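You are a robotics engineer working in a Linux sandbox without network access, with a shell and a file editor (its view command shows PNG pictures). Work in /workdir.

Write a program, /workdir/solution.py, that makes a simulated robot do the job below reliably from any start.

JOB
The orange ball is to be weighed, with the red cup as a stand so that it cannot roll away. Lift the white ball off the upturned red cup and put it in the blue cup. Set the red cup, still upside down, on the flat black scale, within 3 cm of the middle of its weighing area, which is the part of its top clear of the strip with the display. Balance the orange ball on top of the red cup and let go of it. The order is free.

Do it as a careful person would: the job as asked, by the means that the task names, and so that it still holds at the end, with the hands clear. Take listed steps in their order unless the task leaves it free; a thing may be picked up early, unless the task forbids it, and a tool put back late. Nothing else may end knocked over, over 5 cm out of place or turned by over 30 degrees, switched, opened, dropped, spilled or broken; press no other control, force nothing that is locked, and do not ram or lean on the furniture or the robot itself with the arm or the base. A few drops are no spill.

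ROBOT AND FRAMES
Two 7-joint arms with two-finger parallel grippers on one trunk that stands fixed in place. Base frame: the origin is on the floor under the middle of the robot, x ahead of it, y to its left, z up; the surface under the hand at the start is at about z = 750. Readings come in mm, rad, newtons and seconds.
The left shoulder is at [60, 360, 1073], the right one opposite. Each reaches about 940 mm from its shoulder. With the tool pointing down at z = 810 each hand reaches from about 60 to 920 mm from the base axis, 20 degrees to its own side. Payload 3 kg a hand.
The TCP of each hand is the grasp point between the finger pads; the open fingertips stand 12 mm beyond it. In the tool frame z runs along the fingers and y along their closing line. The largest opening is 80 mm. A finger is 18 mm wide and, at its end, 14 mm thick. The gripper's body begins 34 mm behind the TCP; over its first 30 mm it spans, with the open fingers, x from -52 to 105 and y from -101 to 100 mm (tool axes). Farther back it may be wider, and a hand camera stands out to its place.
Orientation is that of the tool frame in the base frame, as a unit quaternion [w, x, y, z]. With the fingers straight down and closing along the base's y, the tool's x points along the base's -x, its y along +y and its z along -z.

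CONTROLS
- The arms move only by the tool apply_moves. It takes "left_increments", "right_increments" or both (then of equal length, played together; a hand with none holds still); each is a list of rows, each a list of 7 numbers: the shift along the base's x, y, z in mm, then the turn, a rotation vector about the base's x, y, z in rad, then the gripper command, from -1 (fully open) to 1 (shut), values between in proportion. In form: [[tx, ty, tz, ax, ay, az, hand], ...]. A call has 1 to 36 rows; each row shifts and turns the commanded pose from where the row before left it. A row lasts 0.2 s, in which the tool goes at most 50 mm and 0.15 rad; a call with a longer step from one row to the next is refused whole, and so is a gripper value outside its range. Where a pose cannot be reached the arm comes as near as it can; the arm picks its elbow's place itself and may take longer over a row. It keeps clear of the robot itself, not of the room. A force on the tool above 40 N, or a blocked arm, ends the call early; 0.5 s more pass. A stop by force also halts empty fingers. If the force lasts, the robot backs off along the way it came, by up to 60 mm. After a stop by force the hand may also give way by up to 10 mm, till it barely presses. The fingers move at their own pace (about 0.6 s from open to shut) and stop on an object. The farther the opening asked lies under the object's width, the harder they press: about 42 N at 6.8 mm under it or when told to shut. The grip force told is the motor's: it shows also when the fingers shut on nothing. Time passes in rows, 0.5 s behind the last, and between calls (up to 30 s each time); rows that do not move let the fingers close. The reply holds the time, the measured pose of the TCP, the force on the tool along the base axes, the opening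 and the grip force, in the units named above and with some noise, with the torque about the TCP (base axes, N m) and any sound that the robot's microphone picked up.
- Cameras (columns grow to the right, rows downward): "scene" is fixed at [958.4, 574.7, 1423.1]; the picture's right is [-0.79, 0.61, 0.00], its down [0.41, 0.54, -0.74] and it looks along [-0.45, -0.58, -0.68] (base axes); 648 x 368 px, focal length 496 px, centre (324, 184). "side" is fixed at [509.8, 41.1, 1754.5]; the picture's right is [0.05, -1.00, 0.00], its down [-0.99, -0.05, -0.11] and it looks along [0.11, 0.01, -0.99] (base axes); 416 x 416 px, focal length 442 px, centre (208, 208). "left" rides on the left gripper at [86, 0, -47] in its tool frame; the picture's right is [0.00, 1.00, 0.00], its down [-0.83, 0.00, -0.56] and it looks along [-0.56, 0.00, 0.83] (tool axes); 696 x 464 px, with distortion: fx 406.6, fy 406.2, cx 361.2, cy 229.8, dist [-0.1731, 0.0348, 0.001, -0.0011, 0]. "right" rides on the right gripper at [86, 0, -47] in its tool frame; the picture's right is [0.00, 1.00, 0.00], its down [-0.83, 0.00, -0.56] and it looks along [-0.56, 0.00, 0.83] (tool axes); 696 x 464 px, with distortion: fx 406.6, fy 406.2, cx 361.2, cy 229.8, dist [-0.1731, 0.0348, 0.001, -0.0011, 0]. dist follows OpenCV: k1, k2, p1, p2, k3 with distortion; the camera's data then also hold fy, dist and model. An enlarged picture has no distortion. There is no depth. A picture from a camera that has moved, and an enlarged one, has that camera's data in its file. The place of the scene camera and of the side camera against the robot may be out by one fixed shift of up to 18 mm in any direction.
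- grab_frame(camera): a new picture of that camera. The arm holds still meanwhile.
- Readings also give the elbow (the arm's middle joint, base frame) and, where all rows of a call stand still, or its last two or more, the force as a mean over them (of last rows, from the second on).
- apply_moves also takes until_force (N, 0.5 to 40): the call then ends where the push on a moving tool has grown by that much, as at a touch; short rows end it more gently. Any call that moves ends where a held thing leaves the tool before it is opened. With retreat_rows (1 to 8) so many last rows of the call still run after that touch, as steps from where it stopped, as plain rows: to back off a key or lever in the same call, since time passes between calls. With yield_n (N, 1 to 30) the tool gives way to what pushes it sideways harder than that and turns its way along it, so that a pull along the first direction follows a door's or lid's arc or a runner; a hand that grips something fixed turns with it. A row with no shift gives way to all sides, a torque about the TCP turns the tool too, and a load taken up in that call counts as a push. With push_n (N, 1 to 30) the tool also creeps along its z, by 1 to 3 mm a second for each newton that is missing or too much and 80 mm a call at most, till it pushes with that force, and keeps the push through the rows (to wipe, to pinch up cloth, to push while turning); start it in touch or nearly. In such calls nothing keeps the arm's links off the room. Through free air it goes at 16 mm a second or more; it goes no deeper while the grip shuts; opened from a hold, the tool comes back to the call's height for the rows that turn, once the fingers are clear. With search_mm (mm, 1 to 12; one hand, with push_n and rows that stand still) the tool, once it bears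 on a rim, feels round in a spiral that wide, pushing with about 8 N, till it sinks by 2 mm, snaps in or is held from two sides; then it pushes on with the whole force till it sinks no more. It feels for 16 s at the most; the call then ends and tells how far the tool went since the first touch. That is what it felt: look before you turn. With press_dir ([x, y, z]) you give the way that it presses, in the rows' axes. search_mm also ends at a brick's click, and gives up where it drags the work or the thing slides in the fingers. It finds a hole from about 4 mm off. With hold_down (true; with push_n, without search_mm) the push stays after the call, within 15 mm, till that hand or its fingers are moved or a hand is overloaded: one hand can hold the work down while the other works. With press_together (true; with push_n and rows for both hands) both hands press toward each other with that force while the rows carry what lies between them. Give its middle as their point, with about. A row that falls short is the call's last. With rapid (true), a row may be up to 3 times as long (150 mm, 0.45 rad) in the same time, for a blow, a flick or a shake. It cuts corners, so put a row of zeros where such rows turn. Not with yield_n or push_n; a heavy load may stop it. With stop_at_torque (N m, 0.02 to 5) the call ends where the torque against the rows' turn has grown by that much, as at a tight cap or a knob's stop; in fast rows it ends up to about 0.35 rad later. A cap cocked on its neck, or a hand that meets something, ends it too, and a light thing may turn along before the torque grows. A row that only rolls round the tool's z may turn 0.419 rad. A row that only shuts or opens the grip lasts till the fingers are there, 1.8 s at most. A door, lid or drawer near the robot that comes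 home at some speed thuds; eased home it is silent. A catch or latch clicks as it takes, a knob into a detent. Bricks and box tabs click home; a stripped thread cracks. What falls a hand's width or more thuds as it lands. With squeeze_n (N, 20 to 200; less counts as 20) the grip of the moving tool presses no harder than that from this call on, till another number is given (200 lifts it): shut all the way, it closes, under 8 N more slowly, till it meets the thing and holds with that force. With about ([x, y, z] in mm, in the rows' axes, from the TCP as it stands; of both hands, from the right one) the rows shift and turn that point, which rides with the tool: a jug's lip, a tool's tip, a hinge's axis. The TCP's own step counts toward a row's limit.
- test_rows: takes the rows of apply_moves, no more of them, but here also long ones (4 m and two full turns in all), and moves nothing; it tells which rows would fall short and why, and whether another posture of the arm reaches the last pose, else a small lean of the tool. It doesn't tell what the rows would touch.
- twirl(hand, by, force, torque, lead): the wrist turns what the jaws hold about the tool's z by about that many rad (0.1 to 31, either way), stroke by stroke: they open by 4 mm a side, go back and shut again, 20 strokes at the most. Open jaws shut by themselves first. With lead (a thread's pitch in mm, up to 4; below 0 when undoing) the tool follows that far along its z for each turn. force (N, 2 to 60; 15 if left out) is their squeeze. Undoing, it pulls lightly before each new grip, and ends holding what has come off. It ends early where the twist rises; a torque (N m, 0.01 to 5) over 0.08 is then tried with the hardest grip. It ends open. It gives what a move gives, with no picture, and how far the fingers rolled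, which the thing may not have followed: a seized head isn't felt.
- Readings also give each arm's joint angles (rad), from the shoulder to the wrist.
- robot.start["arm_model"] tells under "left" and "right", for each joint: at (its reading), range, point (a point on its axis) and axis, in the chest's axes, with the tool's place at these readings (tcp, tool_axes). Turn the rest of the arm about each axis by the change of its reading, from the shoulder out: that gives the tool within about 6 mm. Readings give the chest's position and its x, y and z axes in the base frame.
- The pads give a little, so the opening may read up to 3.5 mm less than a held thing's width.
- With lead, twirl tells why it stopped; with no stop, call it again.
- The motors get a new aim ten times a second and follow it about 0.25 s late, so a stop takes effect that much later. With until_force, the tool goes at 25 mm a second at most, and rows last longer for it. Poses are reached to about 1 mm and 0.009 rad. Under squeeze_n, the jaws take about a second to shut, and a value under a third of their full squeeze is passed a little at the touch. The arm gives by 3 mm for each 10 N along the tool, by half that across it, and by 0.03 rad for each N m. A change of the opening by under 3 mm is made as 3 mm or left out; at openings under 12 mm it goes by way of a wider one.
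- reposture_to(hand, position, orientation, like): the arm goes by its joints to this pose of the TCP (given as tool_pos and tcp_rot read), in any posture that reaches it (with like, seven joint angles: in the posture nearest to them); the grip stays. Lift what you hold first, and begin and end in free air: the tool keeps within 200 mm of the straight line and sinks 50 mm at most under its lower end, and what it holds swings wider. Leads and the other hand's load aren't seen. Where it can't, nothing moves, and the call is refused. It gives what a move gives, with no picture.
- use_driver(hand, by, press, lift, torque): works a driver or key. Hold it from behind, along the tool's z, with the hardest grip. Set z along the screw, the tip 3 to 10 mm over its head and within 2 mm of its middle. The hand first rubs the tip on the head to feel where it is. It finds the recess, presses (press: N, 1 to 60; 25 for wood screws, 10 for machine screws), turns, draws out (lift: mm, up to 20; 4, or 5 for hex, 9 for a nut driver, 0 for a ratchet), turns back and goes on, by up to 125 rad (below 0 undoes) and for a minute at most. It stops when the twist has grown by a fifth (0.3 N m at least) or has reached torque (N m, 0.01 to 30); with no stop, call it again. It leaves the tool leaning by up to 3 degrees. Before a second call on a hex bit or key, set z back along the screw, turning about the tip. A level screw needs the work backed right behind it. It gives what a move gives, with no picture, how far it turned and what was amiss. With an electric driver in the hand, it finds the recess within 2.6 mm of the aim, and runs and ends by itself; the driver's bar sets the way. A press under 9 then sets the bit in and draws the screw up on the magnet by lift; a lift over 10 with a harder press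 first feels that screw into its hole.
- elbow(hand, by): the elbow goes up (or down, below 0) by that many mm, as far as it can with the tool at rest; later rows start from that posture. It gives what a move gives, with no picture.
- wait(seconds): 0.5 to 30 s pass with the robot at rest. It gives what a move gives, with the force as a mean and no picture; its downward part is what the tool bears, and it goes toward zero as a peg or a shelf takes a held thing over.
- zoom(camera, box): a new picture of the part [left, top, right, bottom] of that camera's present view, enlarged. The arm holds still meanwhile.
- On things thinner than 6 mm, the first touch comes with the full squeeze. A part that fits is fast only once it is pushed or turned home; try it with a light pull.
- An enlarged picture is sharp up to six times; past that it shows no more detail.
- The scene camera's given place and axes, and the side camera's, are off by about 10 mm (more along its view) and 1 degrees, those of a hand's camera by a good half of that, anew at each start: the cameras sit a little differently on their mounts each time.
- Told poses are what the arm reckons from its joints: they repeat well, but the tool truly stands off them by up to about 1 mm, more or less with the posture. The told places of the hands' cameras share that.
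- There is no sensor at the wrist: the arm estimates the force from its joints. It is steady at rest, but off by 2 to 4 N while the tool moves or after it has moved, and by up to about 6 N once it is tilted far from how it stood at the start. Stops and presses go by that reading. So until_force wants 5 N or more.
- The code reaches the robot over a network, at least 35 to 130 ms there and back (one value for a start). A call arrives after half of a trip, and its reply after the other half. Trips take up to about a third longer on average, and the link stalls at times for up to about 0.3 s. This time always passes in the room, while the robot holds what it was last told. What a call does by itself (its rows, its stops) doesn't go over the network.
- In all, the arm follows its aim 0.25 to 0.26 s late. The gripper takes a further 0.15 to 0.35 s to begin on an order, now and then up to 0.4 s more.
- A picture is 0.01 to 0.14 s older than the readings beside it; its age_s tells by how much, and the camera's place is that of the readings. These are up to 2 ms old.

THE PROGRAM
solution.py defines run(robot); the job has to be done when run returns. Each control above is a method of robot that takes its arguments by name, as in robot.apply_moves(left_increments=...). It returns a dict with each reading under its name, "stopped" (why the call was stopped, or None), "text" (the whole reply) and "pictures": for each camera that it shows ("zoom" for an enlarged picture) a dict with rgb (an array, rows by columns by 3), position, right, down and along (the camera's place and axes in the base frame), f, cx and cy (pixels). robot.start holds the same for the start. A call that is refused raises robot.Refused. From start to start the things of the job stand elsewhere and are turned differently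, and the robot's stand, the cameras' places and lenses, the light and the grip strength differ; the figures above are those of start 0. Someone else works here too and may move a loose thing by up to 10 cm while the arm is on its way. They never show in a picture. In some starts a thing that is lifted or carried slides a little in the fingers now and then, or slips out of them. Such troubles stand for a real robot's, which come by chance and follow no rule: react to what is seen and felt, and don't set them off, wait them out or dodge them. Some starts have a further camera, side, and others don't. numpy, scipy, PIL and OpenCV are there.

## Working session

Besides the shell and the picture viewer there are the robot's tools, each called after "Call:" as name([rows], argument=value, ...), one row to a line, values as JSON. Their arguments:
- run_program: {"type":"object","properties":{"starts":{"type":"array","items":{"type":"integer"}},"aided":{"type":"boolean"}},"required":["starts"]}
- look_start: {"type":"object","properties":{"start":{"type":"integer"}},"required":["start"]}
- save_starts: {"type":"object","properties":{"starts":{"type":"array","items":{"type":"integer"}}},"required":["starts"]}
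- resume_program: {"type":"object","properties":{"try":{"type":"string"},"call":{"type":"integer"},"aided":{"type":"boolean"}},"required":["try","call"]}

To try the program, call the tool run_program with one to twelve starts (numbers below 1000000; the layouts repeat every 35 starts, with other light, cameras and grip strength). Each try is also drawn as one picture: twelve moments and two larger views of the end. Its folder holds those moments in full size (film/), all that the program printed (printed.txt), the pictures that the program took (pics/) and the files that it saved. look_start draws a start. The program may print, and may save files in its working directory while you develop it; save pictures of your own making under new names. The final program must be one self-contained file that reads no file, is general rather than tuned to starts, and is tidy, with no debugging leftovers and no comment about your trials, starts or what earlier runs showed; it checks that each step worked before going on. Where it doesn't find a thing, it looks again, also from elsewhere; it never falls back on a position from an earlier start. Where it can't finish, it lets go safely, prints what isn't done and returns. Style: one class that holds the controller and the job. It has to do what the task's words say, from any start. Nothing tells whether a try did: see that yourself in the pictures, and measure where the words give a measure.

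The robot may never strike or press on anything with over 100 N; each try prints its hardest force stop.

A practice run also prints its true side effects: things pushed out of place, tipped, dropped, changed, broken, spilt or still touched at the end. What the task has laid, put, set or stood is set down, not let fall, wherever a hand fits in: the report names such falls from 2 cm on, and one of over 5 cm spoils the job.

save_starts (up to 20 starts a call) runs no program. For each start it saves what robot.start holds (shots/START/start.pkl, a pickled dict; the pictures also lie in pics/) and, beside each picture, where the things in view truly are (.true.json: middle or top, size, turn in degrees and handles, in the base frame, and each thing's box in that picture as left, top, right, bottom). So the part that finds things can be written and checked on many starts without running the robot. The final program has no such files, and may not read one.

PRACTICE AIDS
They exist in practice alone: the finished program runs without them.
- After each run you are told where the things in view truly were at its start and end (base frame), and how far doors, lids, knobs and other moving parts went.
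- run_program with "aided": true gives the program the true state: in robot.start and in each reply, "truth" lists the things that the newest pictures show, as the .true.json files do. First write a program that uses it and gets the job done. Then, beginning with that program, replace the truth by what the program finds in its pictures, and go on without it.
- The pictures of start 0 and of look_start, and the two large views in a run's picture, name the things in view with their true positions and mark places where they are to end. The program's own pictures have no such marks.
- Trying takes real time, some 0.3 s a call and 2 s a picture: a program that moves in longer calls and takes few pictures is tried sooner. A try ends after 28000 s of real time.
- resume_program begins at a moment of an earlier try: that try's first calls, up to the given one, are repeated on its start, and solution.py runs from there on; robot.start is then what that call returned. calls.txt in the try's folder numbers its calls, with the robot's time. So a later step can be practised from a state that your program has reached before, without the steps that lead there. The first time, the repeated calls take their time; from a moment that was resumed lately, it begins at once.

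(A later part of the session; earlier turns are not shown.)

Call:
run_program(starts=[1039,1040,1041,1042,1043,1044,1045,1046,1047,1048,1049])

```text
start 1039: the program ran to its end; ended at 225 s after 147 calls; force stops 0; side effects: none; picture: runs/016_start1039/film.png
truly, at the start (base frame, mm): table tennis ball middle [687.0, 270.0, 816.0], turned -90.0 degrees; small plastic cup middle [621.0, 112.0, 772.0], turned -99.0 degrees; small plastic cup middle [687.0, 270.0, 774.0], turned -90.0 degrees; bench scale pan top [678.0, -260.0, 768.0], turned -90.0 degrees; table tennis ball middle [665.0, 5.0, 774.0], turned -90.0 degrees; upturned red cup top [687.0, 270.0, 796.0], turned -90.0 degrees; yellow link wire middle [681.0, 356.0, 755.0]; motor shaft middle [739.0, 402.0, 778.0], turned to -0.0 degrees (shut 0.0, open 360.0); white return wire middle [689.0, 377.0, 754.0]; three-wire connector middle [749.0, 302.0, 753.0], turned -18.0 degrees; taped wire joint middle [641.0, 446.0, 755.0], turned -104.0 degrees; stepper motor middle [748.0, 405.0, 762.0], turned -70.0 degrees; table tennis ball middle [648.0, -80.0, 774.0], turned -90.0 degrees; spare wire connector middle [643.0, 461.0, 753.0], turned -148.0 degrees; barrel power jack middle [646.0, 479.0, 760.0], turned -124.0 degrees; green bus wire middle [759.0, 409.0, 758.0]
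truly, at the end (base frame, mm): table tennis ball middle [621.0, 112.0, 771.0], turned -105.0 degrees; small plastic cup middle [621.0, 112.0, 772.0], turned -99.0 degrees; small plastic cup middle [681.0, -260.0, 790.0], turned -90.0 degrees; bench scale pan top [678.0, -260.0, 768.0], turned -90.0 degrees; table tennis ball middle [682.0, -260.0, 832.0], turned -30.0 degrees; upturned red cup top [681.0, -260.0, 812.0], turned -90.0 degrees; cleaning cloth middle [400.0, -468.0, 753.0], its own corners [[292.0, -377.0, 756.0], [307.0, -575.0, 754.0], [506.0, -559.0, 753.0], [491.0, -360.0, 753.0]], 100% lying open; bench scale tare button middle [574.0, -315.0, 769.0], slid to -0.0 (shut 0.0, open 2.0); battery tester spring contact middle [608.0, -423.0, 775.0], slid to -0.0 (shut 0.0, open 4.0); battery tester slider middle [608.0, -491.0, 779.0], slid to -0.0 (shut 0.0, open 12.0); battery tester middle [630.0, -460.0, 767.0], turned -90.0 degrees; taped wire joint middle [641.0, 446.0, 755.0], turned -104.0 degrees; barrel power jack middle [646.0, 479.0, 760.0], turned -124.0 degrees; yellow link wire middle [681.0, 356.0, 755.0]; white return wire middle [689.0, 377.0, 754.0]; bench scale middle [660.0, -260.0, 759.0], turned -90.0 degrees
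truly, parts that move: motor shaft turns from 0 (shut) to 360 (open) degrees: -0 at the start, -0 to -0 on the way, -0 at the end; bench scale tare button slides from 0 (shut) to 2 (open) mm: -0 at the start, -0 to -0 on the way, -0 at the end; battery tester slider slides from 0 (shut) to 12 (open) mm: -0 at the start, -0 to -0 on the way, -0 at the end; tool box clasp turns from 0 (shut) to 80 (open) degrees: 0 at the start, 0 to 0 on the way, 0 at the end; tool box handle turns from 0 (shut) to 90 (open) degrees: -0 at the start, -0 to -0 on the way, -0 at the end; tool box lid turns from 0 (shut) to 100 (open) degrees: -0 at the start, -0 to -0 on the way, -0 at the end; second left parts cabinet drawer slides from 0 (shut) to 125 (open) mm: 0 at the start, 0 to 0 on the way, 0 at the end; third left parts cabinet drawer slides from 0 (shut) to 125 (open) mm: 0 at the start, 0 to 0 on the way, 0 at the end
Done: the white ball in the blue cup
Done: the red cup upside down in the middle of the scale
Done: the orange ball on top of the red cup

start 1040: the program ran to its end; ended at 224 s after 144 calls; force stops 0; side effects: none; picture: runs/016_start1040/film.png
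truly, at the start (base frame, mm): table tennis ball middle [687.0, 320.0, 816.0], turned -90.0 degrees; small plastic cup middle [743.0, 169.0, 772.0], turned 125.0 degrees; small plastic cup middle [687.0, 320.0, 774.0], turned -90.0 degrees; bench scale pan top [678.0, -210.0, 768.0], turned -90.0 degrees; table tennis ball middle [665.0, 55.0, 774.0], turned -90.0 degrees; upturned red cup top [687.0, 320.0, 796.0], turned -90.0 degrees; yellow link wire middle [681.0, 406.0, 755.0]; white return wire middle [689.0, 427.0, 754.0]; taped wire joint middle [641.0, 496.0, 755.0], turned -104.0 degrees; motor shaft middle [739.0, 451.0, 778.0], turned to -0.0 degrees (shut 0.0, open 360.0); three-wire connector middle [749.0, 352.0, 753.0], turned -18.0 degrees; spare wire connector middle [643.0, 511.0, 753.0], turned -148.0 degrees; barrel power jack middle [646.0, 529.0, 760.0], turned -124.0 degrees; barrel power plug middle [620.0, 547.0, 761.0], turned -124.0 degrees; stepper motor middle [748.0, 455.0, 762.0], turned -70.0 degrees; red spare wire middle [680.0, 534.0, 759.0]
truly, at the end (base frame, mm): table tennis ball middle [743.0, 169.0, 772.0], turned -75.0 degrees; small plastic cup middle [743.0, 169.0, 772.0], turned 125.0 degrees; small plastic cup middle [678.0, -208.0, 790.0], turned -89.0 degrees; bench scale pan top [678.0, -210.0, 768.0], turned -90.0 degrees; table tennis ball middle [678.0, -208.0, 832.0], turned -29.0 degrees; upturned red cup top [678.0, -208.0, 812.0], turned -89.0 degrees; cleaning cloth middle [400.0, -418.0, 753.0], its own corners [[292.0, -327.0, 756.0], [307.0, -526.0, 754.0], [506.0, -509.0, 753.0], [491.0, -310.0, 753.0]], 100% lying open; battery tester slider middle [608.0, -441.0, 779.0], slid to -0.0 (shut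 0.0, open 12.0); battery tester spring contact middle [608.0, -373.0, 775.0], slid to -0.0 (shut 0.0, open 4.0); bench scale tare button middle [574.0, -265.0, 769.0], slid to -0.0 (shut 0.0, open 2.0); battery tester middle [630.0, -410.0, 767.0], turned -90.0 degrees; barrel power jack middle [646.0, 529.0, 760.0], turned -124.0 degrees; yellow link wire middle [681.0, 406.0, 755.0]; white return wire middle [689.0, 427.0, 754.0]; bench scale middle [660.0, -210.0, 759.0], turned -90.0 degrees; stepper motor middle [748.0, 455.0, 762.0], turned -70.0 degrees
truly, parts that move: motor shaft turns from 0 (shut) to 360 (open) degrees: -0 at the start, -0 to -0 on the way, -0 at the end; battery tester slider slides from 0 (shut) to 12 (open) mm: -0 at the start, -0 to -0 on the way, -0 at the end; bench scale tare button slides from 0 (shut) to 2 (open) mm: -0 at the start, -0 to -0 on the way, -0 at the end; tool box clasp turns from 0 (shut) to 80 (open) degrees: 0 at the start, 0 to 0 on the way, 0 at the end; tool box handle turns from 0 (shut) to 90 (open) degrees: -0 at the start, -0 to -0 on the way, -0 at the end; second left parts cabinet drawer slides from 0 (shut) to 125 (open) mm: 0 at the start, 0 to 0 on the way, 0 at the end; tool box lid turns from 0 (shut) to 100 (open) degrees: -0 at the start, -0 to -0 on the way, -0 at the end; third left parts cabinet drawer slides from 0 (shut) to 125 (open) mm: 0 at the start, 0 to 0 on the way, 0 at the end
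Done: the white ball in the blue cup
Done: the red cup upside down in the middle of the scale
Done: the orange ball on top of the red cup

start 1041: the program ran to its end; ended at 213 s after 142 calls; force stops 0; side effects: none; picture: runs/016_start1041/film.png
truly, at the start (base frame, mm): table tennis ball middle [637.0, 270.0, 816.0], turned -90.0 degrees; small plastic cup middle [745.0, 68.0, 772.0], turned -110.0 degrees; small plastic cup middle [637.0, 270.0, 774.0], turned -90.0 degrees; bench scale pan top [628.0, -260.0, 768.0], turned -90.0 degrees; table tennis ball middle [615.0, 5.0, 774.0], turned -90.0 degrees; upturned red cup top [637.0, 270.0, 796.0], turned -90.0 degrees; top left parts cabinet drawer middle [887.0, -239.0, 998.0], slid to 0.0 (shut 0.0, open 125.0); tool box clasp middle [791.0, -41.0, 825.0], turned to 0.0 degrees (shut 0.0, open 80.0); table tennis ball middle [598.0, -80.0, 774.0], turned -90.0 degrees; small plastic cup middle [730.0, -90.0, 772.0], turned -90.0 degrees; second left parts cabinet drawer middle [887.0, -239.0, 925.0], slid to 0.0 (shut 0.0, open 125.0); tool box handle middle [850.0, -45.0, 846.0], turned to -0.0 degrees (shut 0.0, open 90.0); ball tray middle [610.0, -40.0, 764.0], turned -90.0 degrees; bench scale middle [610.0, -260.0, 759.0], turned -90.0 degrees; tool box lid middle [874.0, -46.0, 838.0], turned to -0.0 degrees (shut 0.0, open 100.0); third left parts cabinet drawer middle [887.0, -239.0, 852.0], slid to 0.0 (shut 0.0, open 125.0)
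truly, at the end (base frame, mm): table tennis ball middle [745.0, 68.0, 772.0], turned -107.0 degrees; small plastic cup middle [745.0, 68.0, 772.0], turned -110.0 degrees; small plastic cup middle [625.0, -260.0, 790.0], turned -89.0 degrees; bench scale pan top [628.0, -260.0, 768.0], turned -90.0 degrees; table tennis ball middle [626.0, -260.0, 832.0], turned -29.0 degrees; upturned red cup top [625.0, -260.0, 812.0], turned -89.0 degrees; cleaning cloth middle [350.0, -468.0, 753.0], its own corners [[242.0, -377.0, 756.0], [257.0, -575.0, 754.0], [456.0, -559.0, 753.0], [441.0, -360.0, 753.0]], 100% lying open; battery tester spring contact middle [558.0, -423.0, 775.0], slid to -0.0 (shut 0.0, open 4.0); bench scale tare button middle [524.0, -315.0, 769.0], slid to -0.0 (shut 0.0, open 2.0); battery tester slider middle [558.0, -491.0, 779.0], slid to -0.0 (shut 0.0, open 12.0); battery tester middle [580.0, -460.0, 767.0], turned -90.0 degrees; barrel power plug middle [570.0, 497.0, 761.0], turned -124.0 degrees; taped wire joint middle [591.0, 446.0, 755.0], turned -104.0 degrees; barrel power jack middle [596.0, 479.0, 760.0], turned -124.0 degrees; yellow link wire middle [631.0, 356.0, 755.0]; red spare wire middle [630.0, 484.0, 759.0]
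truly, parts that move: top left parts cabinet drawer slides from 0 (shut) to 125 (open) mm: 0 at the start, 0 to 0 on the way, 0 at the end; tool box clasp turns from 0 (shut) to 80 (open) degrees: 0 at the start, 0 to 0 on the way, 0 at the end; second left parts cabinet drawer slides from 0 (shut) to 125 (open) mm: 0 at the start, 0 to 0 on the way, 0 at the end; tool box handle turns from 0 (shut) to 90 (open) degrees: -0 at the start, -0 to -0 on the way, -0 at the end; tool box lid turns from 0 (shut) to 100 (open) degrees: -0 at the start, -0 to -0 on the way, -0 at the end; third left parts cabinet drawer slides from 0 (shut) to 125 (open) mm: 0 at the start, 0 to 0 on the way, 0 at the end; bench scale tare button slides from 0 (shut) to 2 (open) mm: -0 at the start, -0 to -0 on the way, -0 at the end; motor shaft turns from 0 (shut) to 360 (open) degrees: -0 at the start, -0 to -0 on the way, -0 at the end
Done: the white ball in the blue cup
Done: the red cup upside down in the middle of the scale
Done: the orange ball on top of the red cup

start 1042: the program ran to its end; ended at 279 s after 169 calls; force stops 0; side effects: none; picture: runs/016_start1042/film.png
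truly, at the start (base frame, mm): table tennis ball middle [737.0, 320.0, 816.0], turned -90.0 degrees; small plastic cup middle [881.0, 166.0, 772.0], turned 13.0 degrees; small plastic cup middle [737.0, 320.0, 774.0], turned -90.0 degrees; bench scale pan top [728.0, -210.0, 768.0], turned -90.0 degrees; table tennis ball middle [715.0, 55.0, 774.0], turned -90.0 degrees; upturned red cup top [737.0, 320.0, 796.0], turned -90.0 degrees; bench scale tare button middle [624.0, -265.0, 769.0], slid to -0.0 (shut 0.0, open 2.0); table tennis ball middle [698.0, -30.0, 774.0], turned -90.0 degrees; bench scale middle [710.0, -210.0, 759.0], turned -90.0 degrees; ball tray middle [710.0, 10.0, 764.0], turned -90.0 degrees; motor power cord middle [663.0, 742.0, 758.0]
truly, at the end (base frame, mm): table tennis ball middle [881.0, 166.0, 773.0], turned -103.0 degrees; small plastic cup middle [881.0, 166.0, 772.0], turned 13.0 degrees; small plastic cup middle [733.0, -210.0, 790.0], turned -100.0 degrees; bench scale pan top [728.0, -210.0, 768.0], turned -90.0 degrees; table tennis ball middle [733.0, -211.0, 832.0], turned -29.0 degrees; upturned red cup top [733.0, -210.0, 812.0], turned -100.0 degrees; cleaning cloth middle [450.0, -418.0, 753.0], its own corners [[342.0, -327.0, 756.0], [357.0, -526.0, 754.0], [556.0, -509.0, 753.0], [541.0, -310.0, 753.0]], 100% lying open; battery tester slider middle [658.0, -441.0, 779.0], slid to -0.0 (shut 0.0, open 12.0); battery tester spring contact middle [658.0, -373.0, 775.0], slid to -0.0 (shut 0.0, open 4.0); bench scale tare button middle [624.0, -265.0, 769.0], slid to -0.0 (shut 0.0, open 2.0); battery tester middle [680.0, -410.0, 767.0], turned -90.0 degrees; barrel power plug middle [670.0, 547.0, 761.0],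 turned -124.0 degrees; taped wire joint middle [691.0, 496.0, 755.0], turned -104.0 degrees; barrel power jack middle [696.0, 529.0, 760.0], turned -124.0 degrees; yellow link wire middle [731.0, 406.0, 755.0]; white return wire middle [739.0, 427.0, 754.0]
truly, parts that move: bench scale tare button slides from 0 (shut) to 2 (open) mm: -0 at the start, -0 to -0 on the way, -0 at the end; battery tester slider slides from 0 (shut) to 12 (open) mm: -0 at the start, -0 to -0 on the way, -0 at the end; motor shaft turns from 0 (shut) to 360 (open) degrees: -0 at the start, -0 to -0 on the way, -0 at the end; tool box clasp turns from 0 (shut) to 80 (open) degrees: 0 at the start, 0 to 0 on the way, 0 at the end; tool box handle turns from 0 (shut) to 90 (open) degrees: -0 at the start, -0 to -0 on the way, -0 at the end; tool box lid turns from 0 (shut) to 100 (open) degrees: -0 at the start, -0 to -0 on the way, -0 at the end; top left parts cabinet drawer slides from 0 (shut) to 125 (open) mm: 0 at the start, 0 to 0 on the way, 0 at the end; second left parts cabinet drawer slides from 0 (shut) to 125 (open) mm: 0 at the start, 0 to 0 on the way, 0 at the end
The red cup has left the fingers.
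Done: the white ball in the blue cup
Done: the red cup upside down in the middle of the scale
Done: the orange ball on top of the red cup

start 1043: the program ran to its end; ended at 222 s after 145 calls; force stops 0; side effects: none; picture: runs/016_start1043/film.png
truly, at the start (base frame, mm): table tennis ball middle [637.0, 270.0, 816.0], turned -90.0 degrees; small plastic cup middle [478.0, 3.0, 772.0], turned 117.0 degrees; small plastic cup middle [637.0, 270.0, 774.0], turned -90.0 degrees; bench scale pan top [628.0, -260.0, 768.0], turned -90.0 degrees; table tennis ball middle [615.0, 5.0, 774.0], turned -90.0 degrees; upturned red cup top [637.0, 270.0, 796.0], turned -90.0 degrees; table tennis ball middle [598.0, -80.0, 774.0], turned -90.0 degrees; bench scale middle [610.0, -260.0, 759.0], turned -90.0 degrees; bench scale tare button middle [524.0, -315.0, 769.0], slid to -0.0 (shut 0.0, open 2.0); ball tray middle [610.0, -40.0, 764.0], turned -90.0 degrees; small plastic cup middle [730.0, -90.0, 772.0], turned -90.0 degrees; top left parts cabinet drawer middle [887.0, -240.0, 998.0], slid to 0.0 (shut 0.0, open 125.0); yellow link wire middle [631.0, 356.0, 755.0]; battery tester spring contact middle [558.0, -423.0, 775.0], slid to -0.0 (shut 0.0, open 4.0); tool box clasp middle [791.0, -41.0, 825.0], turned to 0.0 degrees (shut 0.0, open 80.0); three-wire connector middle [699.0, 302.0, 753.0], turned -18.0 degrees
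truly, at the end (base frame, mm): table tennis ball middle [479.0, 3.0, 772.0], turned -92.0 degrees; small plastic cup middle [479.0, 3.0, 772.0], turned 117.0 degrees; small plastic cup middle [627.0, -262.0, 790.0], turned -90.0 degrees; bench scale pan top [628.0, -260.0, 768.0], turned -90.0 degrees; table tennis ball middle [628.0, -262.0, 832.0], turned -30.0 degrees; upturned red cup top [627.0, -262.0, 812.0], turned -90.0 degrees; cleaning cloth middle [350.0, -468.0, 753.0], its own corners [[242.0, -377.0, 756.0], [257.0, -575.0, 754.0], [456.0, -559.0, 753.0], [441.0, -360.0, 753.0]], 100% lying open; battery tester spring contact middle [558.0, -423.0, 775.0], slid to -0.0 (shut 0.0, open 4.0); bench scale tare button middle [524.0, -315.0, 769.0], slid to -0.0 (shut 0.0, open 2.0); battery tester slider middle [558.0, -491.0, 779.0], slid to -0.0 (shut 0.0, open 12.0); battery tester middle [580.0, -460.0, 767.0], turned -90.0 degrees; barrel power plug middle [570.0, 497.0, 761.0], turned -124.0 degrees; taped wire joint middle [591.0, 446.0, 755.0], turned -104.0 degrees; barrel power jack middle [596.0, 479.0, 760.0], turned -124.0 degrees; yellow link wire middle [631.0, 356.0, 755.0]; white return wire middle [639.0, 377.0, 754.0]
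truly, parts that move: bench scale tare button slides from 0 (shut) to 2 (open) mm: -0 at the start, -0 to -0 on the way, -0 at the end; top left parts cabinet drawer slides from 0 (shut) to 125 (open) mm: 0 at the start, 0 to 0 on the way, 0 at the end; battery tester spring contact slides from 0 (shut) to 4 (open) mm: -0 at the start, -0 to -0 on the way, -0 at the end; tool box clasp turns from 0 (shut) to 80 (open) degrees: 0 at the start, 0 to 0 on the way, 0 at the end; battery tester slider slides from 0 (shut) to 12 (open) mm: -0 at the start, -0 to -0 on the way, -0 at the end; motor shaft turns from 0 (shut) to 360 (open) degrees: -0 at the start, -0 to -0 on the way, -0 at the end; tool box handle turns from 0 (shut) to 90 (open) degrees: -0 at the start, -0 to -0 on the way, -0 at the end; second left parts cabinet drawer slides from 0 (shut) to 125 (open) mm: 0 at the start, 0 to 0 on the way, 0 at the end
Done: the white ball in the blue cup
Done: the red cup upside down in the middle of the scale
Done: the orange ball on top of the red cup

start 1044: the program ran to its end; ended at 233 s after 144 calls; force stops 0; side effects: none; picture: runs/016_start1044/film.png
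truly, at the start (base frame, mm): table tennis ball middle [637.0, 320.0, 816.0], turned -90.0 degrees; small plastic cup middle [743.0, 77.0, 772.0], turned -30.0 degrees; small plastic cup middle [637.0, 320.0, 774.0], turned -90.0 degrees; bench scale pan top [628.0, -210.0, 768.0], turned -90.0 degrees; table tennis ball middle [615.0, 55.0, 774.0], turned -90.0 degrees; upturned red cup top [637.0, 320.0, 796.0], turned -90.0 degrees; top left parts cabinet drawer middle [887.0, -190.0, 998.0], slid to 0.0 (shut 0.0, open 125.0); yellow link wire middle [631.0, 406.0, 755.0]; taped wire joint middle [591.0, 496.0, 755.0], turned -104.0 degrees; motor shaft middle [689.0, 451.0, 778.0], turned to -0.0 degrees (shut 0.0, open 360.0); white return wire middle [639.0, 427.0, 754.0]; spare wire connector middle [593.0, 511.0, 753.0], turned -148.0 degrees; barrel power jack middle [596.0, 529.0, 760.0], turned -124.0 degrees; barrel power plug middle [570.0, 547.0, 761.0], turned -124.0 degrees; red spare wire middle [630.0, 534.0, 759.0]; brown extension wire middle [635.0, 531.0, 760.0]
truly, at the end (base frame, mm): table tennis ball middle [743.0, 77.0, 772.0], turned -106.0 degrees; small plastic cup middle [743.0, 77.0, 772.0], turned -30.0 degrees; small plastic cup middle [632.0, -210.0, 790.0], turned -90.0 degrees; bench scale pan top [628.0, -210.0, 768.0], turned -90.0 degrees; table tennis ball middle [632.0, -210.0, 832.0], turned -30.0 degrees; upturned red cup top [632.0, -210.0, 812.0], turned -90.0 degrees; cleaning cloth middle [350.0, -418.0, 753.0], its own corners [[242.0, -327.0, 756.0], [257.0, -525.0, 754.0], [456.0, -509.0, 753.0], [441.0, -310.0, 753.0]], 100% lying open; battery tester slider middle [558.0, -441.0, 779.0], slid to -0.0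 (shut 0.0, open 12.0); battery tester spring contact middle [558.0, -373.0, 775.0], slid to -0.0 (shut 0.0, open 4.0); bench scale tare button middle [524.0, -265.0, 769.0], slid to -0.0 (shut 0.0, open 2.0); battery tester middle [580.0, -410.0, 767.0], turned -90.0 degrees; barrel power jack middle [596.0, 529.0, 760.0], turned -124.0 degrees; yellow link wire middle [631.0, 406.0, 755.0]; white return wire middle [639.0, 427.0, 754.0]; bench scale middle [610.0, -210.0, 759.0], turned -90.0 degrees; stepper motor middle [698.0, 455.0, 762.0], turned -70.0 degrees
truly, parts that move: top left parts cabinet drawer slides from 0 (shut) to 125 (open) mm: 0 at the start, 0 to 0 on the way, 0 at the end; motor shaft turns from 0 (shut) to 360 (open) degrees: -0 at the start, -0 to -0 on the way, -0 at the end; battery tester slider slides from 0 (shut) to 12 (open) mm: -0 at the start, -0 to -0 on the way, -0 at the end; battery tester spring contact slides from 0 (shut) to 4 (open) mm: -0 at the start, -0 to -0 on the way, -0 at the end; bench scale tare button slides from 0 (shut) to 2 (open) mm: -0 at the start, -0 to -0 on the way, -0 at the end; tool box clasp turns from 0 (shut) to 80 (open) degrees: 0 at the start, 0 to 0 on the way, 0 at the end; tool box handle turns from 0 (shut) to 90 (open) degrees: -0 at the start, -0 to -0 on the way, -0 at the end; tool box lid turns from 0 (shut) to 100 (open) degrees: -0 at the start, -0 to -0 on the way, -0 at the end
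Done: the white ball in the blue cup
Done: the red cup upside down in the middle of the scale
Done: the orange ball on top of the red cup

start 1045: the program ran to its end; ended at 211 s after 138 calls; force stops 0; side effects: none; picture: runs/016_start1045/film.png
truly, at the start (base frame, mm): table tennis ball middle [687.0, 220.0, 816.0], turned -90.0 degrees; small plastic cup middle [783.0, 17.0, 772.0], turned 34.0 degrees; small plastic cup middle [687.0, 220.0, 774.0], turned -90.0 degrees; bench scale pan top [678.0, -310.0, 768.0], turned -90.0 degrees; table tennis ball middle [665.0, -45.0, 774.0], turned -90.0 degrees; upturned red cup top [687.0, 220.0, 796.0], turned -90.0 degrees; table tennis ball middle [648.0, -130.0, 774.0], turned -90.0 degrees; bench scale tare button middle [574.0, -365.0, 769.0], slid to -0.0 (shut 0.0, open 2.0); bench scale middle [660.0, -310.0, 759.0], turned -90.0 degrees; ball tray middle [660.0, -90.0, 764.0], turned -90.0 degrees; yellow link wire middle [681.0, 306.0, 755.0]; white return wire middle [689.0, 327.0, 754.0]; taped wire joint middle [641.0, 396.0, 755.0], turned -104.0 degrees; spare wire connector middle [643.0, 411.0, 753.0], turned -148.0 degrees; barrel power jack middle [646.0, 429.0, 760.0], turned -124.0 degrees; small plastic cup middle [780.0, -140.0, 772.0], turned -90.0 degrees
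truly, at the end (base frame, mm): table tennis ball middle [783.0, 17.0, 773.0], turned -78.0 degrees; small plastic cup middle [783.0, 17.0, 772.0], turned 34.0 degrees; small plastic cup middle [676.0, -312.0, 790.0], turned -90.0 degrees; bench scale pan top [678.0, -310.0, 768.0], turned -90.0 degrees; table tennis ball middle [677.0, -311.0, 832.0], turned -30.0 degrees; upturned red cup top [676.0, -312.0, 812.0], turned -90.0 degrees; cleaning cloth middle [400.0, -518.0, 753.0], its own corners [[292.0, -427.0, 756.0], [307.0, -626.0, 754.0], [506.0, -609.0, 753.0], [491.0, -410.0, 753.0]], 100% lying open; bench scale tare button middle [574.0, -365.0, 769.0], slid to -0.0 (shut 0.0, open 2.0); battery tester spring contact middle [608.0, -473.0, 775.0], slid to -0.0 (shut 0.0, open 4.0); battery tester slider middle [608.0, -541.0, 779.0], slid to -0.0 (shut 0.0, open 12.0); taped wire joint middle [641.0, 396.0, 755.0], turned -104.0 degrees; barrel power jack middle [646.0, 429.0, 760.0], turned -124.0 degrees; battery tester middle [630.0, -510.0, 767.0], turned -90.0 degrees; bench scale middle [660.0, -310.0, 759.0], turned -90.0 degrees; yellow link wire middle [681.0, 306.0, 755.0]; white return wire middle [689.0, 327.0, 754.0]
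truly, parts that move: bench scale tare button slides from 0 (shut) to 2 (open) mm: -0 at the start, -0 to -0 on the way, -0 at the end; battery tester slider slides from 0 (shut) to 12 (open) mm: -0 at the start, -0 to -0 on the way, -0 at the end; motor shaft turns from 0 (shut) to 360 (open) degrees: -0 at the start, -0 to -0 on the way, -0 at the end; tool box clasp turns from 0 (shut) to 80 (open) degrees: 0 at the start, 0 to 0 on the way, 0 at the end; tool box handle turns from 0 (shut) to 90 (open) degrees: -0 at the start, -0 to -0 on the way, -0 at the end; tool box lid turns from 0 (shut) to 100 (open) degrees: -0 at the start, -0 to -0 on the way, -0 at the end; second left parts cabinet drawer slides from 0 (shut) to 125 (open) mm: 0 at the start, 0 to 0 on the way, 0 at the end; third left parts cabinet drawer slides from 0 (shut) to 125 (open) mm: 0 at the start, 0 to 0 on the way, 0 at the end
Done: the white ball in the blue cup
Done: the red cup upside down in the middle of the scale
Done: the orange ball on top of the red cup

start 1046: the program ran to its end; ended at 215 s after 137 calls; force stops 0; side effects: none; picture: runs/016_start1046/film.png
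truly, at the start (base frame, mm): table tennis ball middle [687.0, 220.0, 816.0], turned -90.0 degrees; small plastic cup middle [745.0, 83.0, 772.0], turned 28.0 degrees; small plastic cup middle [687.0, 220.0, 774.0], turned -90.0 degrees; bench scale pan top [678.0, -310.0, 768.0], turned -90.0 degrees; table tennis ball middle [665.0, -45.0, 774.0], turned -90.0 degrees; upturned red cup top [687.0, 220.0, 796.0], turned -90.0 degrees; bench scale tare button middle [574.0, -365.0, 769.0], slid to -0.0 (shut 0.0, open 2.0); table tennis ball middle [648.0, -130.0, 774.0], turned -90.0 degrees; yellow link wire middle [681.0, 306.0, 755.0]; bench scale middle [660.0, -310.0, 759.0], turned -90.0 degrees; taped wire joint middle [641.0, 396.0, 755.0], turned -104.0 degrees; white return wire middle [689.0, 327.0, 754.0]; barrel power plug middle [620.0, 447.0, 761.0], turned -124.0 degrees; ball tray middle [660.0, -90.0, 764.0], turned -90.0 degrees; barrel power jack middle [646.0, 429.0, 760.0], turned -124.0 degrees; three-wire connector middle [749.0, 252.0, 753.0], turned -18.0 degrees
truly, at the end (base frame, mm): table tennis ball middle [745.0, 83.0, 773.0], turned -91.0 degrees; small plastic cup middle [745.0, 83.0, 772.0], turned 28.0 degrees; small plastic cup middle [676.0, -311.0, 790.0], turned -90.0 degrees; bench scale pan top [678.0, -310.0, 768.0], turned -90.0 degrees; table tennis ball middle [675.0, -312.0, 832.0], turned -29.0 degrees; upturned red cup top [676.0, -311.0, 812.0], turned -90.0 degrees; cleaning cloth middle [400.0, -518.0, 753.0], its own corners [[292.0, -427.0, 756.0], [307.0, -626.0, 754.0], [506.0, -609.0, 753.0], [491.0, -410.0, 753.0]], 100% lying open; bench scale tare button middle [574.0, -365.0, 769.0], slid to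 -0.0 (shut 0.0, open 2.0); battery tester spring contact middle [608.0, -473.0, 775.0], slid to -0.0 (shut 0.0, open 4.0); barrel power plug middle [620.0, 447.0, 761.0], turned -124.0 degrees; battery tester slider middle [608.0, -541.0, 779.0], slid to -0.0 (shut 0.0, open 12.0); taped wire joint middle [641.0, 396.0, 755.0], turned -104.0 degrees; barrel power jack middle [646.0, 429.0, 760.0], turned -124.0 degrees; battery tester middle [630.0, -510.0, 767.0], turned -90.0 degrees; bench scale middle [660.0, -310.0, 759.0], turned -90.0 degrees; red spare wire middle [680.0, 434.0, 759.0]
truly, parts that move: bench scale tare button slides from 0 (shut) to 2 (open) mm: -0 at the start, -0 to -0 on the way, -0 at the end; battery tester slider slides from 0 (shut) to 12 (open) mm: -0 at the start, -0 to -0 on the way, -0 at the end; motor shaft turns from 0 (shut) to 360 (open) degrees: -0 at the start, -0 to -0 on the way, -0 at the end; tool box clasp turns from 0 (shut) to 80 (open) degrees: 0 at the start, 0 to 0 on the way, 0 at the end; tool box handle turns from 0 (shut) to 90 (open) degrees: -0 at the start, -0 to -0 on the way, -0 at the end; second left parts cabinet drawer slides from 0 (shut) to 125 (open) mm: 0 at the start, 0 to 0 on the way, 0 at the end; tool box lid turns from 0 (shut) to 100 (open) degrees: -0 at the start, -0 to -0 on the way, -0 at the end; third left parts cabinet drawer slides from 0 (shut) to 125 (open) mm: 0 at the start, 0 to 0 on the way, 0 at the end
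Done: the white ball in the blue cup
Done: the red cup upside down in the middle of the scale
Done: the orange ball on top of the red cup

start 1047: the program ran to its end; ended at 208 s after 141 calls; force stops 0; side effects: none; picture: runs/016_start1047/film.png
truly, at the start (base frame, mm): table tennis ball middle [687.0, 220.0, 816.0], turned -90.0 degrees; small plastic cup middle [604.0, 50.0, 772.0], turned 72.0 degrees; small plastic cup middle [687.0, 220.0, 774.0], turned -90.0 degrees; bench scale pan top [678.0, -310.0, 768.0], turned -90.0 degrees; table tennis ball middle [665.0, -45.0, 774.0], turned -90.0 degrees; upturned red cup top [687.0, 220.0, 796.0], turned -90.0 degrees; table tennis ball middle [648.0, -130.0, 774.0], turned -90.0 degrees; bench scale middle [660.0, -310.0, 759.0], turned -90.0 degrees; bench scale tare button middle [574.0, -365.0, 769.0], slid to -0.0 (shut 0.0, open 2.0); yellow link wire middle [681.0, 306.0, 755.0]; taped wire joint middle [641.0, 396.0, 755.0], turned -104.0 degrees; ball tray middle [660.0, -90.0, 764.0], turned -90.0 degrees; white return wire middle [689.0, 327.0, 754.0]; barrel power plug middle [620.0, 447.0, 761.0], turned -124.0 degrees; barrel power jack middle [646.0, 429.0, 760.0], turned -124.0 degrees; motor shaft middle [739.0, 351.0, 778.0], turned to -0.0 degrees (shut 0.0, open 360.0)
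truly, at the end (base frame, mm): table tennis ball middle [604.0, 50.0, 772.0], turned -103.0 degrees; small plastic cup middle [604.0, 50.0, 772.0], turned 72.0 degrees; small plastic cup middle [677.0, -309.0, 790.0], turned -90.0 degrees; bench scale pan top [678.0, -310.0, 768.0], turned -90.0 degrees; table tennis ball middle [676.0, -308.0, 832.0], turned -30.0 degrees; upturned red cup top [677.0, -309.0, 812.0], turned -90.0 degrees; cleaning cloth middle [400.0, -518.0, 753.0], its own corners [[292.0, -427.0, 756.0], [307.0, -626.0, 754.0], [506.0, -609.0, 753.0], [491.0, -410.0, 753.0]], 100% lying open; bench scale tare button middle [574.0, -365.0, 769.0], slid to -0.0 (shut 0.0, open 2.0); battery tester spring contact middle [608.0, -473.0, 775.0], slid to -0.0 (shut 0.0, open 4.0); barrel power plug middle [620.0, 447.0, 761.0], turned -124.0 degrees; battery tester slider middle [608.0, -541.0, 779.0], slid to -0.0 (shut 0.0, open 12.0); taped wire joint middle [641.0, 396.0, 755.0], turned -104.0 degrees; barrel power jack middle [646.0, 429.0, 760.0], turned -124.0 degrees; battery tester middle [630.0, -510.0, 767.0], turned -90.0 degrees; bench scale middle [660.0, -310.0, 759.0], turned -90.0 degrees; yellow link wire middle [681.0, 306.0, 755.0]
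truly, parts that move: bench scale tare button slides from 0 (shut) to 2 (open) mm: -0 at the start, -0 to -0 on the way, -0 at the end; motor shaft turns from 0 (shut) to 360 (open) degrees: -0 at the start, -0 to -0 on the way, -0 at the end; battery tester spring contact slides from 0 (shut) to 4 (open) mm: -0 at the start, -0 to -0 on the way, -0 at the end; battery tester slider slides from 0 (shut) to 12 (open) mm: -0 at the start, -0 to -0 on the way, -0 at the end; tool box clasp turns from 0 (shut) to 80 (open) degrees: 0 at the start, 0 to 0 on the way, 0 at the end; tool box handle turns from 0 (shut) to 90 (open) degrees: -0 at the start, -0 to -0 on the way, -0 at the end; tool box lid turns from 0 (shut) to 100 (open) degrees: -0 at the start, -0 to -0 on the way, -0 at the end; second left parts cabinet drawer slides from 0 (shut) to 125 (open) mm: 0 at the start, 0 to 0 on the way, 0 at the end
Done: the white ball in the blue cup
Done: the red cup upside down in the middle of the scale
Done: the orange ball on top of the red cup

start 1048: the program ran to its end; ended at 223 s after 142 calls; force stops 0; side effects: none; picture: runs/016_start1048/film.png
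truly, at the start (base frame, mm): table tennis ball middle [687.0, 270.0, 816.0], turned -90.0 degrees; small plastic cup middle [672.0, 108.0, 772.0], turned -156.0 degrees; small plastic cup middle [687.0, 270.0, 774.0], turned -90.0 degrees; bench scale pan top [678.0, -260.0, 768.0], turned -90.0 degrees; table tennis ball middle [665.0, 5.0, 774.0], turned -90.0 degrees; upturned red cup top [687.0, 270.0, 796.0], turned -90.0 degrees; bench scale tare button middle [574.0, -315.0, 769.0], slid to -0.0 (shut 0.0, open 2.0); table tennis ball middle [648.0, -80.0, 774.0], turned -90.0 degrees; bench scale middle [660.0, -260.0, 759.0], turned -90.0 degrees; ball tray middle [660.0, -40.0, 764.0], turned -90.0 degrees; yellow link wire middle [681.0, 356.0, 755.0]; taped wire joint middle [641.0, 446.0, 755.0], turned -104.0 degrees; white return wire middle [689.0, 377.0, 754.0]; barrel power plug middle [620.0, 497.0, 761.0], turned -124.0 degrees; barrel power jack middle [646.0, 479.0, 760.0], turned -124.0 degrees; red spare wire middle [680.0, 484.0, 759.0]
truly, at the end (base frame, mm): table tennis ball middle [672.0, 107.0, 773.0], turned -105.0 degrees; small plastic cup middle [672.0, 107.0, 772.0], turned -156.0 degrees; small plastic cup middle [681.0, -258.0, 790.0], turned -90.0 degrees; bench scale pan top [678.0, -260.0, 768.0], turned -90.0 degrees; table tennis ball middle [682.0, -258.0, 832.0], turned -29.0 degrees; upturned red cup top [681.0, -258.0, 812.0], turned -90.0 degrees; cleaning cloth middle [400.0, -468.0, 753.0], its own corners [[292.0, -377.0, 756.0], [307.0, -576.0, 754.0], [506.0, -559.0, 753.0], [491.0, -360.0, 753.0]], 100% lying open; bench scale tare button middle [574.0, -315.0, 769.0], slid to -0.0 (shut 0.0, open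 2.0); battery tester spring contact middle [608.0, -423.0, 775.0], slid to -0.0 (shut 0.0, open 4.0); battery tester slider middle [608.0, -491.0, 779.0], slid to -0.0 (shut 0.0, open 12.0); battery tester middle [630.0, -460.0, 767.0], turned -90.0 degrees; taped wire joint middle [641.0, 446.0, 755.0], turned -104.0 degrees; barrel power jack middle [646.0, 479.0, 760.0], turned -124.0 degrees; yellow link wire middle [681.0, 356.0, 755.0]; bench scale middle [660.0, -260.0, 759.0], turned -90.0 degrees; white return wire middle [689.0, 377.0, 754.0]
truly, parts that move: bench scale tare button slides from 0 (shut) to 2 (open) mm: -0 at the start, -0 to -0 on the way, -0 at the end; battery tester slider slides from 0 (shut) to 12 (open) mm: -0 at the start, -0 to -0 on the way, -0 at the end; motor shaft turns from 0 (shut) to 360 (open) degrees: -0 at the start, -0 to -0 on the way, -0 at the end; tool box clasp turns from 0 (shut) to 80 (open) degrees: 0 at the start, 0 to 0 on the way, 0 at the end; tool box handle turns from 0 (shut) to 90 (open) degrees: -0 at the start, -0 to -0 on the way, -0 at the end; second left parts cabinet drawer slides from 0 (shut) to 125 (open) mm: 0 at the start, 0 to 0 on the way, 0 at the end; tool box lid turns from 0 (shut) to 100 (open) degrees: -0 at the start, -0 to -0 on the way, -0 at the end; top left parts cabinet drawer slides from 0 (shut) to 125 (open) mm: 0 at the start, 0 to 0 on the way, 0 at the end
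Done: the white ball in the blue cup
Done: the red cup upside down in the middle of the scale
Done: the orange ball on top of the red cup

start 1049: the program ran to its end; ended at 212 s after 142 calls; force stops 0; side effects: none; picture: runs/016_start1049/film.png
truly, at the start (base frame, mm): table tennis ball middle [637.0, 320.0, 816.0], turned -90.0 degrees; small plastic cup middle [500.0, 126.0, 772.0], turned 63.0 degrees; small plastic cup middle [637.0, 320.0, 774.0], turned -90.0 degrees; bench scale pan top [628.0, -210.0, 768.0], turned -90.0 degrees; table tennis ball middle [615.0, 55.0, 774.0], turned -90.0 degrees; upturned red cup top [637.0, 320.0, 796.0], turned -90.0 degrees; yellow link wire middle [631.0, 406.0, 755.0]; taped wire joint middle [591.0, 496.0, 755.0], turned -104.0 degrees; white return wire middle [639.0, 427.0, 754.0]; spare wire connector middle [593.0, 511.0, 753.0], turned -148.0 degrees; barrel power plug middle [570.0, 547.0, 761.0], turned -124.0 degrees; barrel power jack middle [596.0, 529.0, 760.0], turned -124.0 degrees; motor shaft middle [689.0, 451.0, 778.0], turned to -0.0 degrees (shut 0.0, open 360.0); red spare wire middle [630.0, 534.0, 759.0]; brown extension wire middle [635.0, 531.0, 760.0]; orange extension wire middle [634.0, 533.0, 760.0]
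truly, at the end (base frame, mm): table tennis ball middle [500.0, 126.0, 772.0], turned -92.0 degrees; small plastic cup middle [500.0, 126.0, 772.0], turned 63.0 degrees; small plastic cup middle [626.0, -209.0, 790.0], turned -90.0 degrees; bench scale pan top [628.0, -210.0, 768.0], turned -90.0 degrees; table tennis ball middle [626.0, -209.0, 832.0], turned -30.0 degrees; upturned red cup top [626.0, -209.0, 812.0], turned -90.0 degrees; cleaning cloth middle [350.0, -418.0, 753.0], its own corners [[242.0, -327.0, 756.0], [257.0, -525.0, 754.0], [456.0, -509.0, 753.0], [441.0, -310.0, 753.0]], 100% lying open; battery tester slider middle [558.0, -441.0, 779.0], slid to -0.0 (shut 0.0, open 12.0); battery tester spring contact middle [558.0, -373.0, 775.0], slid to -0.0 (shut 0.0, open 4.0); bench scale tare button middle [524.0, -265.0, 769.0], slid to -0.0 (shut 0.0, open 2.0); battery tester middle [580.0, -410.0, 767.0], turned -90.0 degrees; barrel power jack middle [596.0, 529.0, 760.0], turned -124.0 degrees; yellow link wire middle [631.0, 406.0, 755.0]; white return wire middle [639.0, 427.0, 754.0]; motor shaft middle [689.0, 451.0, 778.0], turned to -0.0 degrees (shut 0.0, open 360.0); bench scale middle [610.0, -210.0, 759.0], turned -90.0 degrees
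truly, parts that move: motor shaft turns from 0 (shut) to 360 (open) degrees: -0 at the start, -0 to -0 on the way, -0 at the end; battery tester slider slides from 0 (shut) to 12 (open) mm: -0 at the start, -0 to -0 on the way, -0 at the end; bench scale tare button slides from 0 (shut) to 2 (open) mm: -0 at the start, -0 to -0 on the way, -0 at the end; battery tester spring contact slides from 0 (shut) to 4 (open) mm: -0 at the start, -0 to -0 on the way, -0 at the end; tool box clasp turns from 0 (shut) to 80 (open) degrees: 0 at the start, 0 to 0 on the way, 0 at the end; tool box handle turns from 0 (shut) to 90 (open) degrees: -0 at the start, -0 to -0 on the way, -0 at the end; tool box lid turns from 0 (shut) to 100 (open) degrees: -0 at the start, -0 to -0 on the way, -0 at the end; second left parts cabinet drawer slides from 0 (shut) to 125 (open) mm: 0 at the start, 0 to 0 on the way, 0 at the end
Done: the white ball in the blue cup
Done: the red cup upside down in the middle of the scale
Done: the orange ball on top of the red cup
```

View /workdir/runs/016_start1042/film.png

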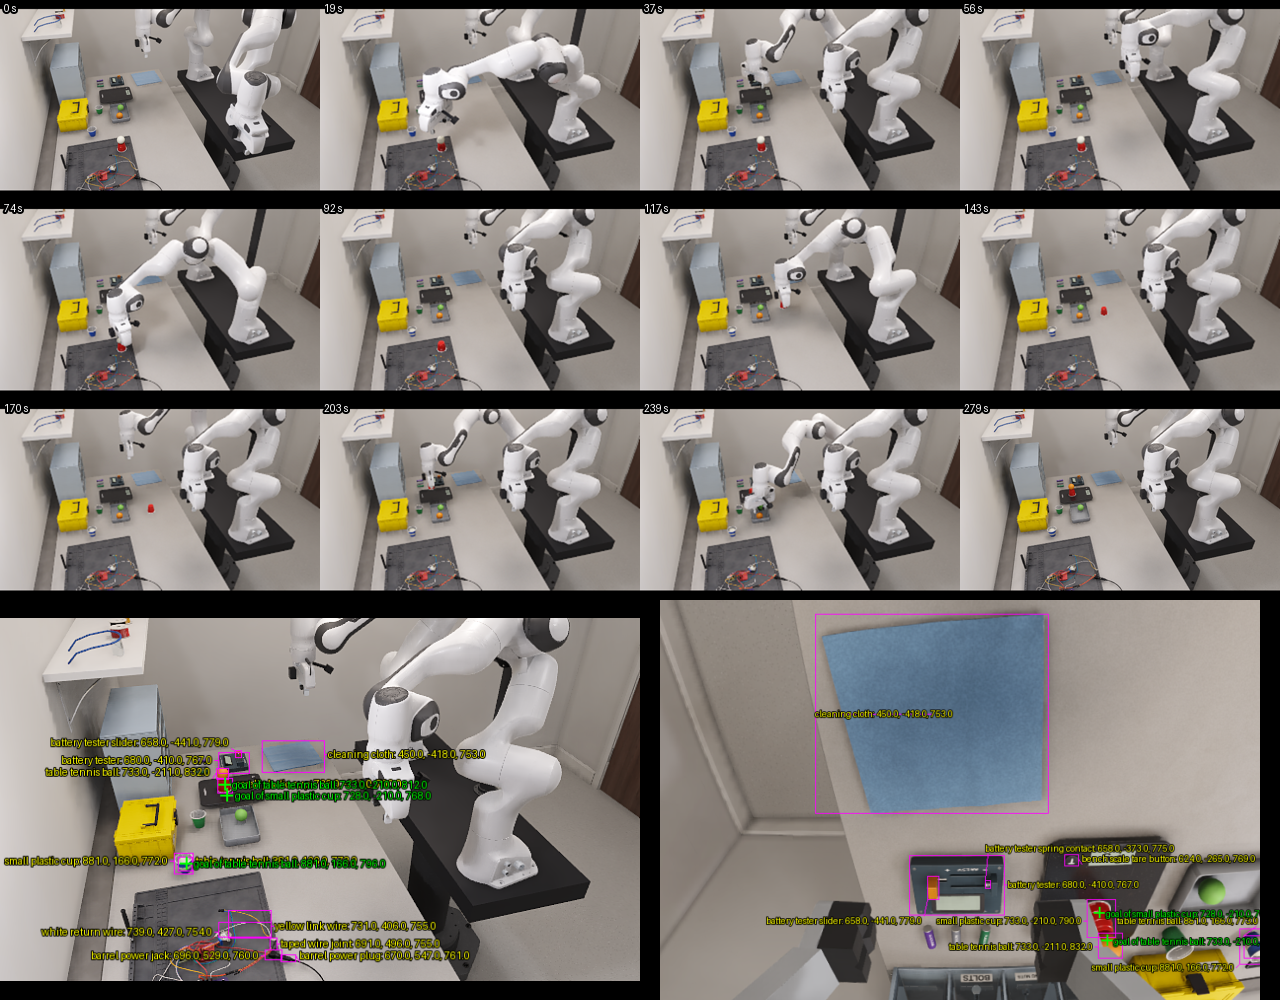

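```bash
cd /workdir && ls -d runs/*start1029* runs/*start1023*; for d in runs/01[3-6]_start10[1-4]*; do n=$(grep -vc '^Done' $d/printed.txt); [ "$n" != 0 ] && { echo "== $d"; cat $d/printed.txt; }; done; echo; ls runs/016_start1042; sed -n 1,200p runs/016_start1042/calls.txt | cut -c1-140 | sed -n 40,125p
```

```text
runs/014_start1023
runs/015_start1029
== runs/014_start1023
The red cup has left the fingers.
The red cup has left the fingers.
Done: the white ball in the blue cup
Done: the red cup upside down in the middle of the scale
Done: the orange ball on top of the red cup
== runs/015_start1029
The red cup has left the fingers.
Done: the white ball in the blue cup
Done: the red cup upside down in the middle of the scale
Done: the orange ball on top of the red cup
== runs/016_start1042
The red cup has left the fingers.
Done: the white ball in the blue cup
Done: the red cup upside down in the middle of the scale
Done: the orange ball on top of the red cup

calls.txt
film
film.png
pics
printed.txt
solution.py
40 63.2 s grab_frame
41 65.6 s apply_moves
42 67.3 s apply_moves
43 67.3 s grab_frame
44 68.8 s apply_moves
45 71.8 s apply_moves
46 71.9 s grab_frame
47 73.9 s apply_moves
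48 75.5 s apply_moves
49 78.5 s apply_moves
50 78.5 s grab_frame
51 80.3 s apply_moves
52 82.5 s apply_moves
53 82.6 s grab_frame
54 83.8 s apply_moves
55 85.6 s apply_moves
56 87.3 s apply_moves
57 87.4 s grab_frame
58 91.5 s apply_moves
59 94.1 s apply_moves
60 94.2 s grab_frame
61 97.5 s apply_moves
62 100.2 s apply_moves
63 100.3 s grab_frame
64 100.6 s grab_frame
65 102.0 s apply_moves
66 103.2 s apply_moves
67 104.2 s apply_moves
68 104.3 s grab_frame
69 105.5 s apply_moves
70 108.5 s apply_moves
71 108.6 s grab_frame
72 110.7 s apply_moves
73 112.2 s apply_moves
74 116.9 s apply_moves
75 116.9 s grab_frame
76 118.4 s apply_moves
77 120.8 s apply_moves
78 122.4 s wait
79 123.6 s apply_moves
80 125.4 s apply_moves
81 126.4 s apply_moves
82 130.0 s apply_moves
83 132.5 s apply_moves
84 132.6 s grab_frame
85 135.9 s apply_moves
86 139.3 s apply_moves
87 139.4 s grab_frame
88 143.1 s apply_moves
89 144.5 s apply_moves
90 148.5 s apply_moves
91 149.5 s apply_moves
92 149.6 s grab_frame
93 150.7 s apply_moves
94 152.3 s apply_moves
95 152.4 s grab_frame
96 154.2 s apply_moves
97 155.3 s apply_moves
98 155.4 s grab_frame
99 156.6 s apply_moves
100 159.6 s apply_moves
101 159.7 s grab_frame
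102 161.7 s apply_moves
103 163.3 s apply_moves
104 165.2 s apply_moves
105 166.8 s wait
106 167.8 s apply_moves
107 170.3 s apply_moves
108 170.4 s grab_frame
109 173.5 s apply_moves
110 173.6 s grab_frame
111 177.6 s apply_moves
112 181.0 s apply_moves
113 181.1 s grab_frame
114 184.8 s apply_moves
115 186.2 s apply_moves
116 189.9 s apply_moves
117 190.9 s apply_moves
118 191.0 s grab_frame
119 192.1 s apply_moves
120 195.2 s apply_moves
121 195.2 s grab_frame
122 197.3 s apply_moves
123 198.9 s apply_moves
124 203.5 s apply_moves
125 203.5 s grab_frame
```

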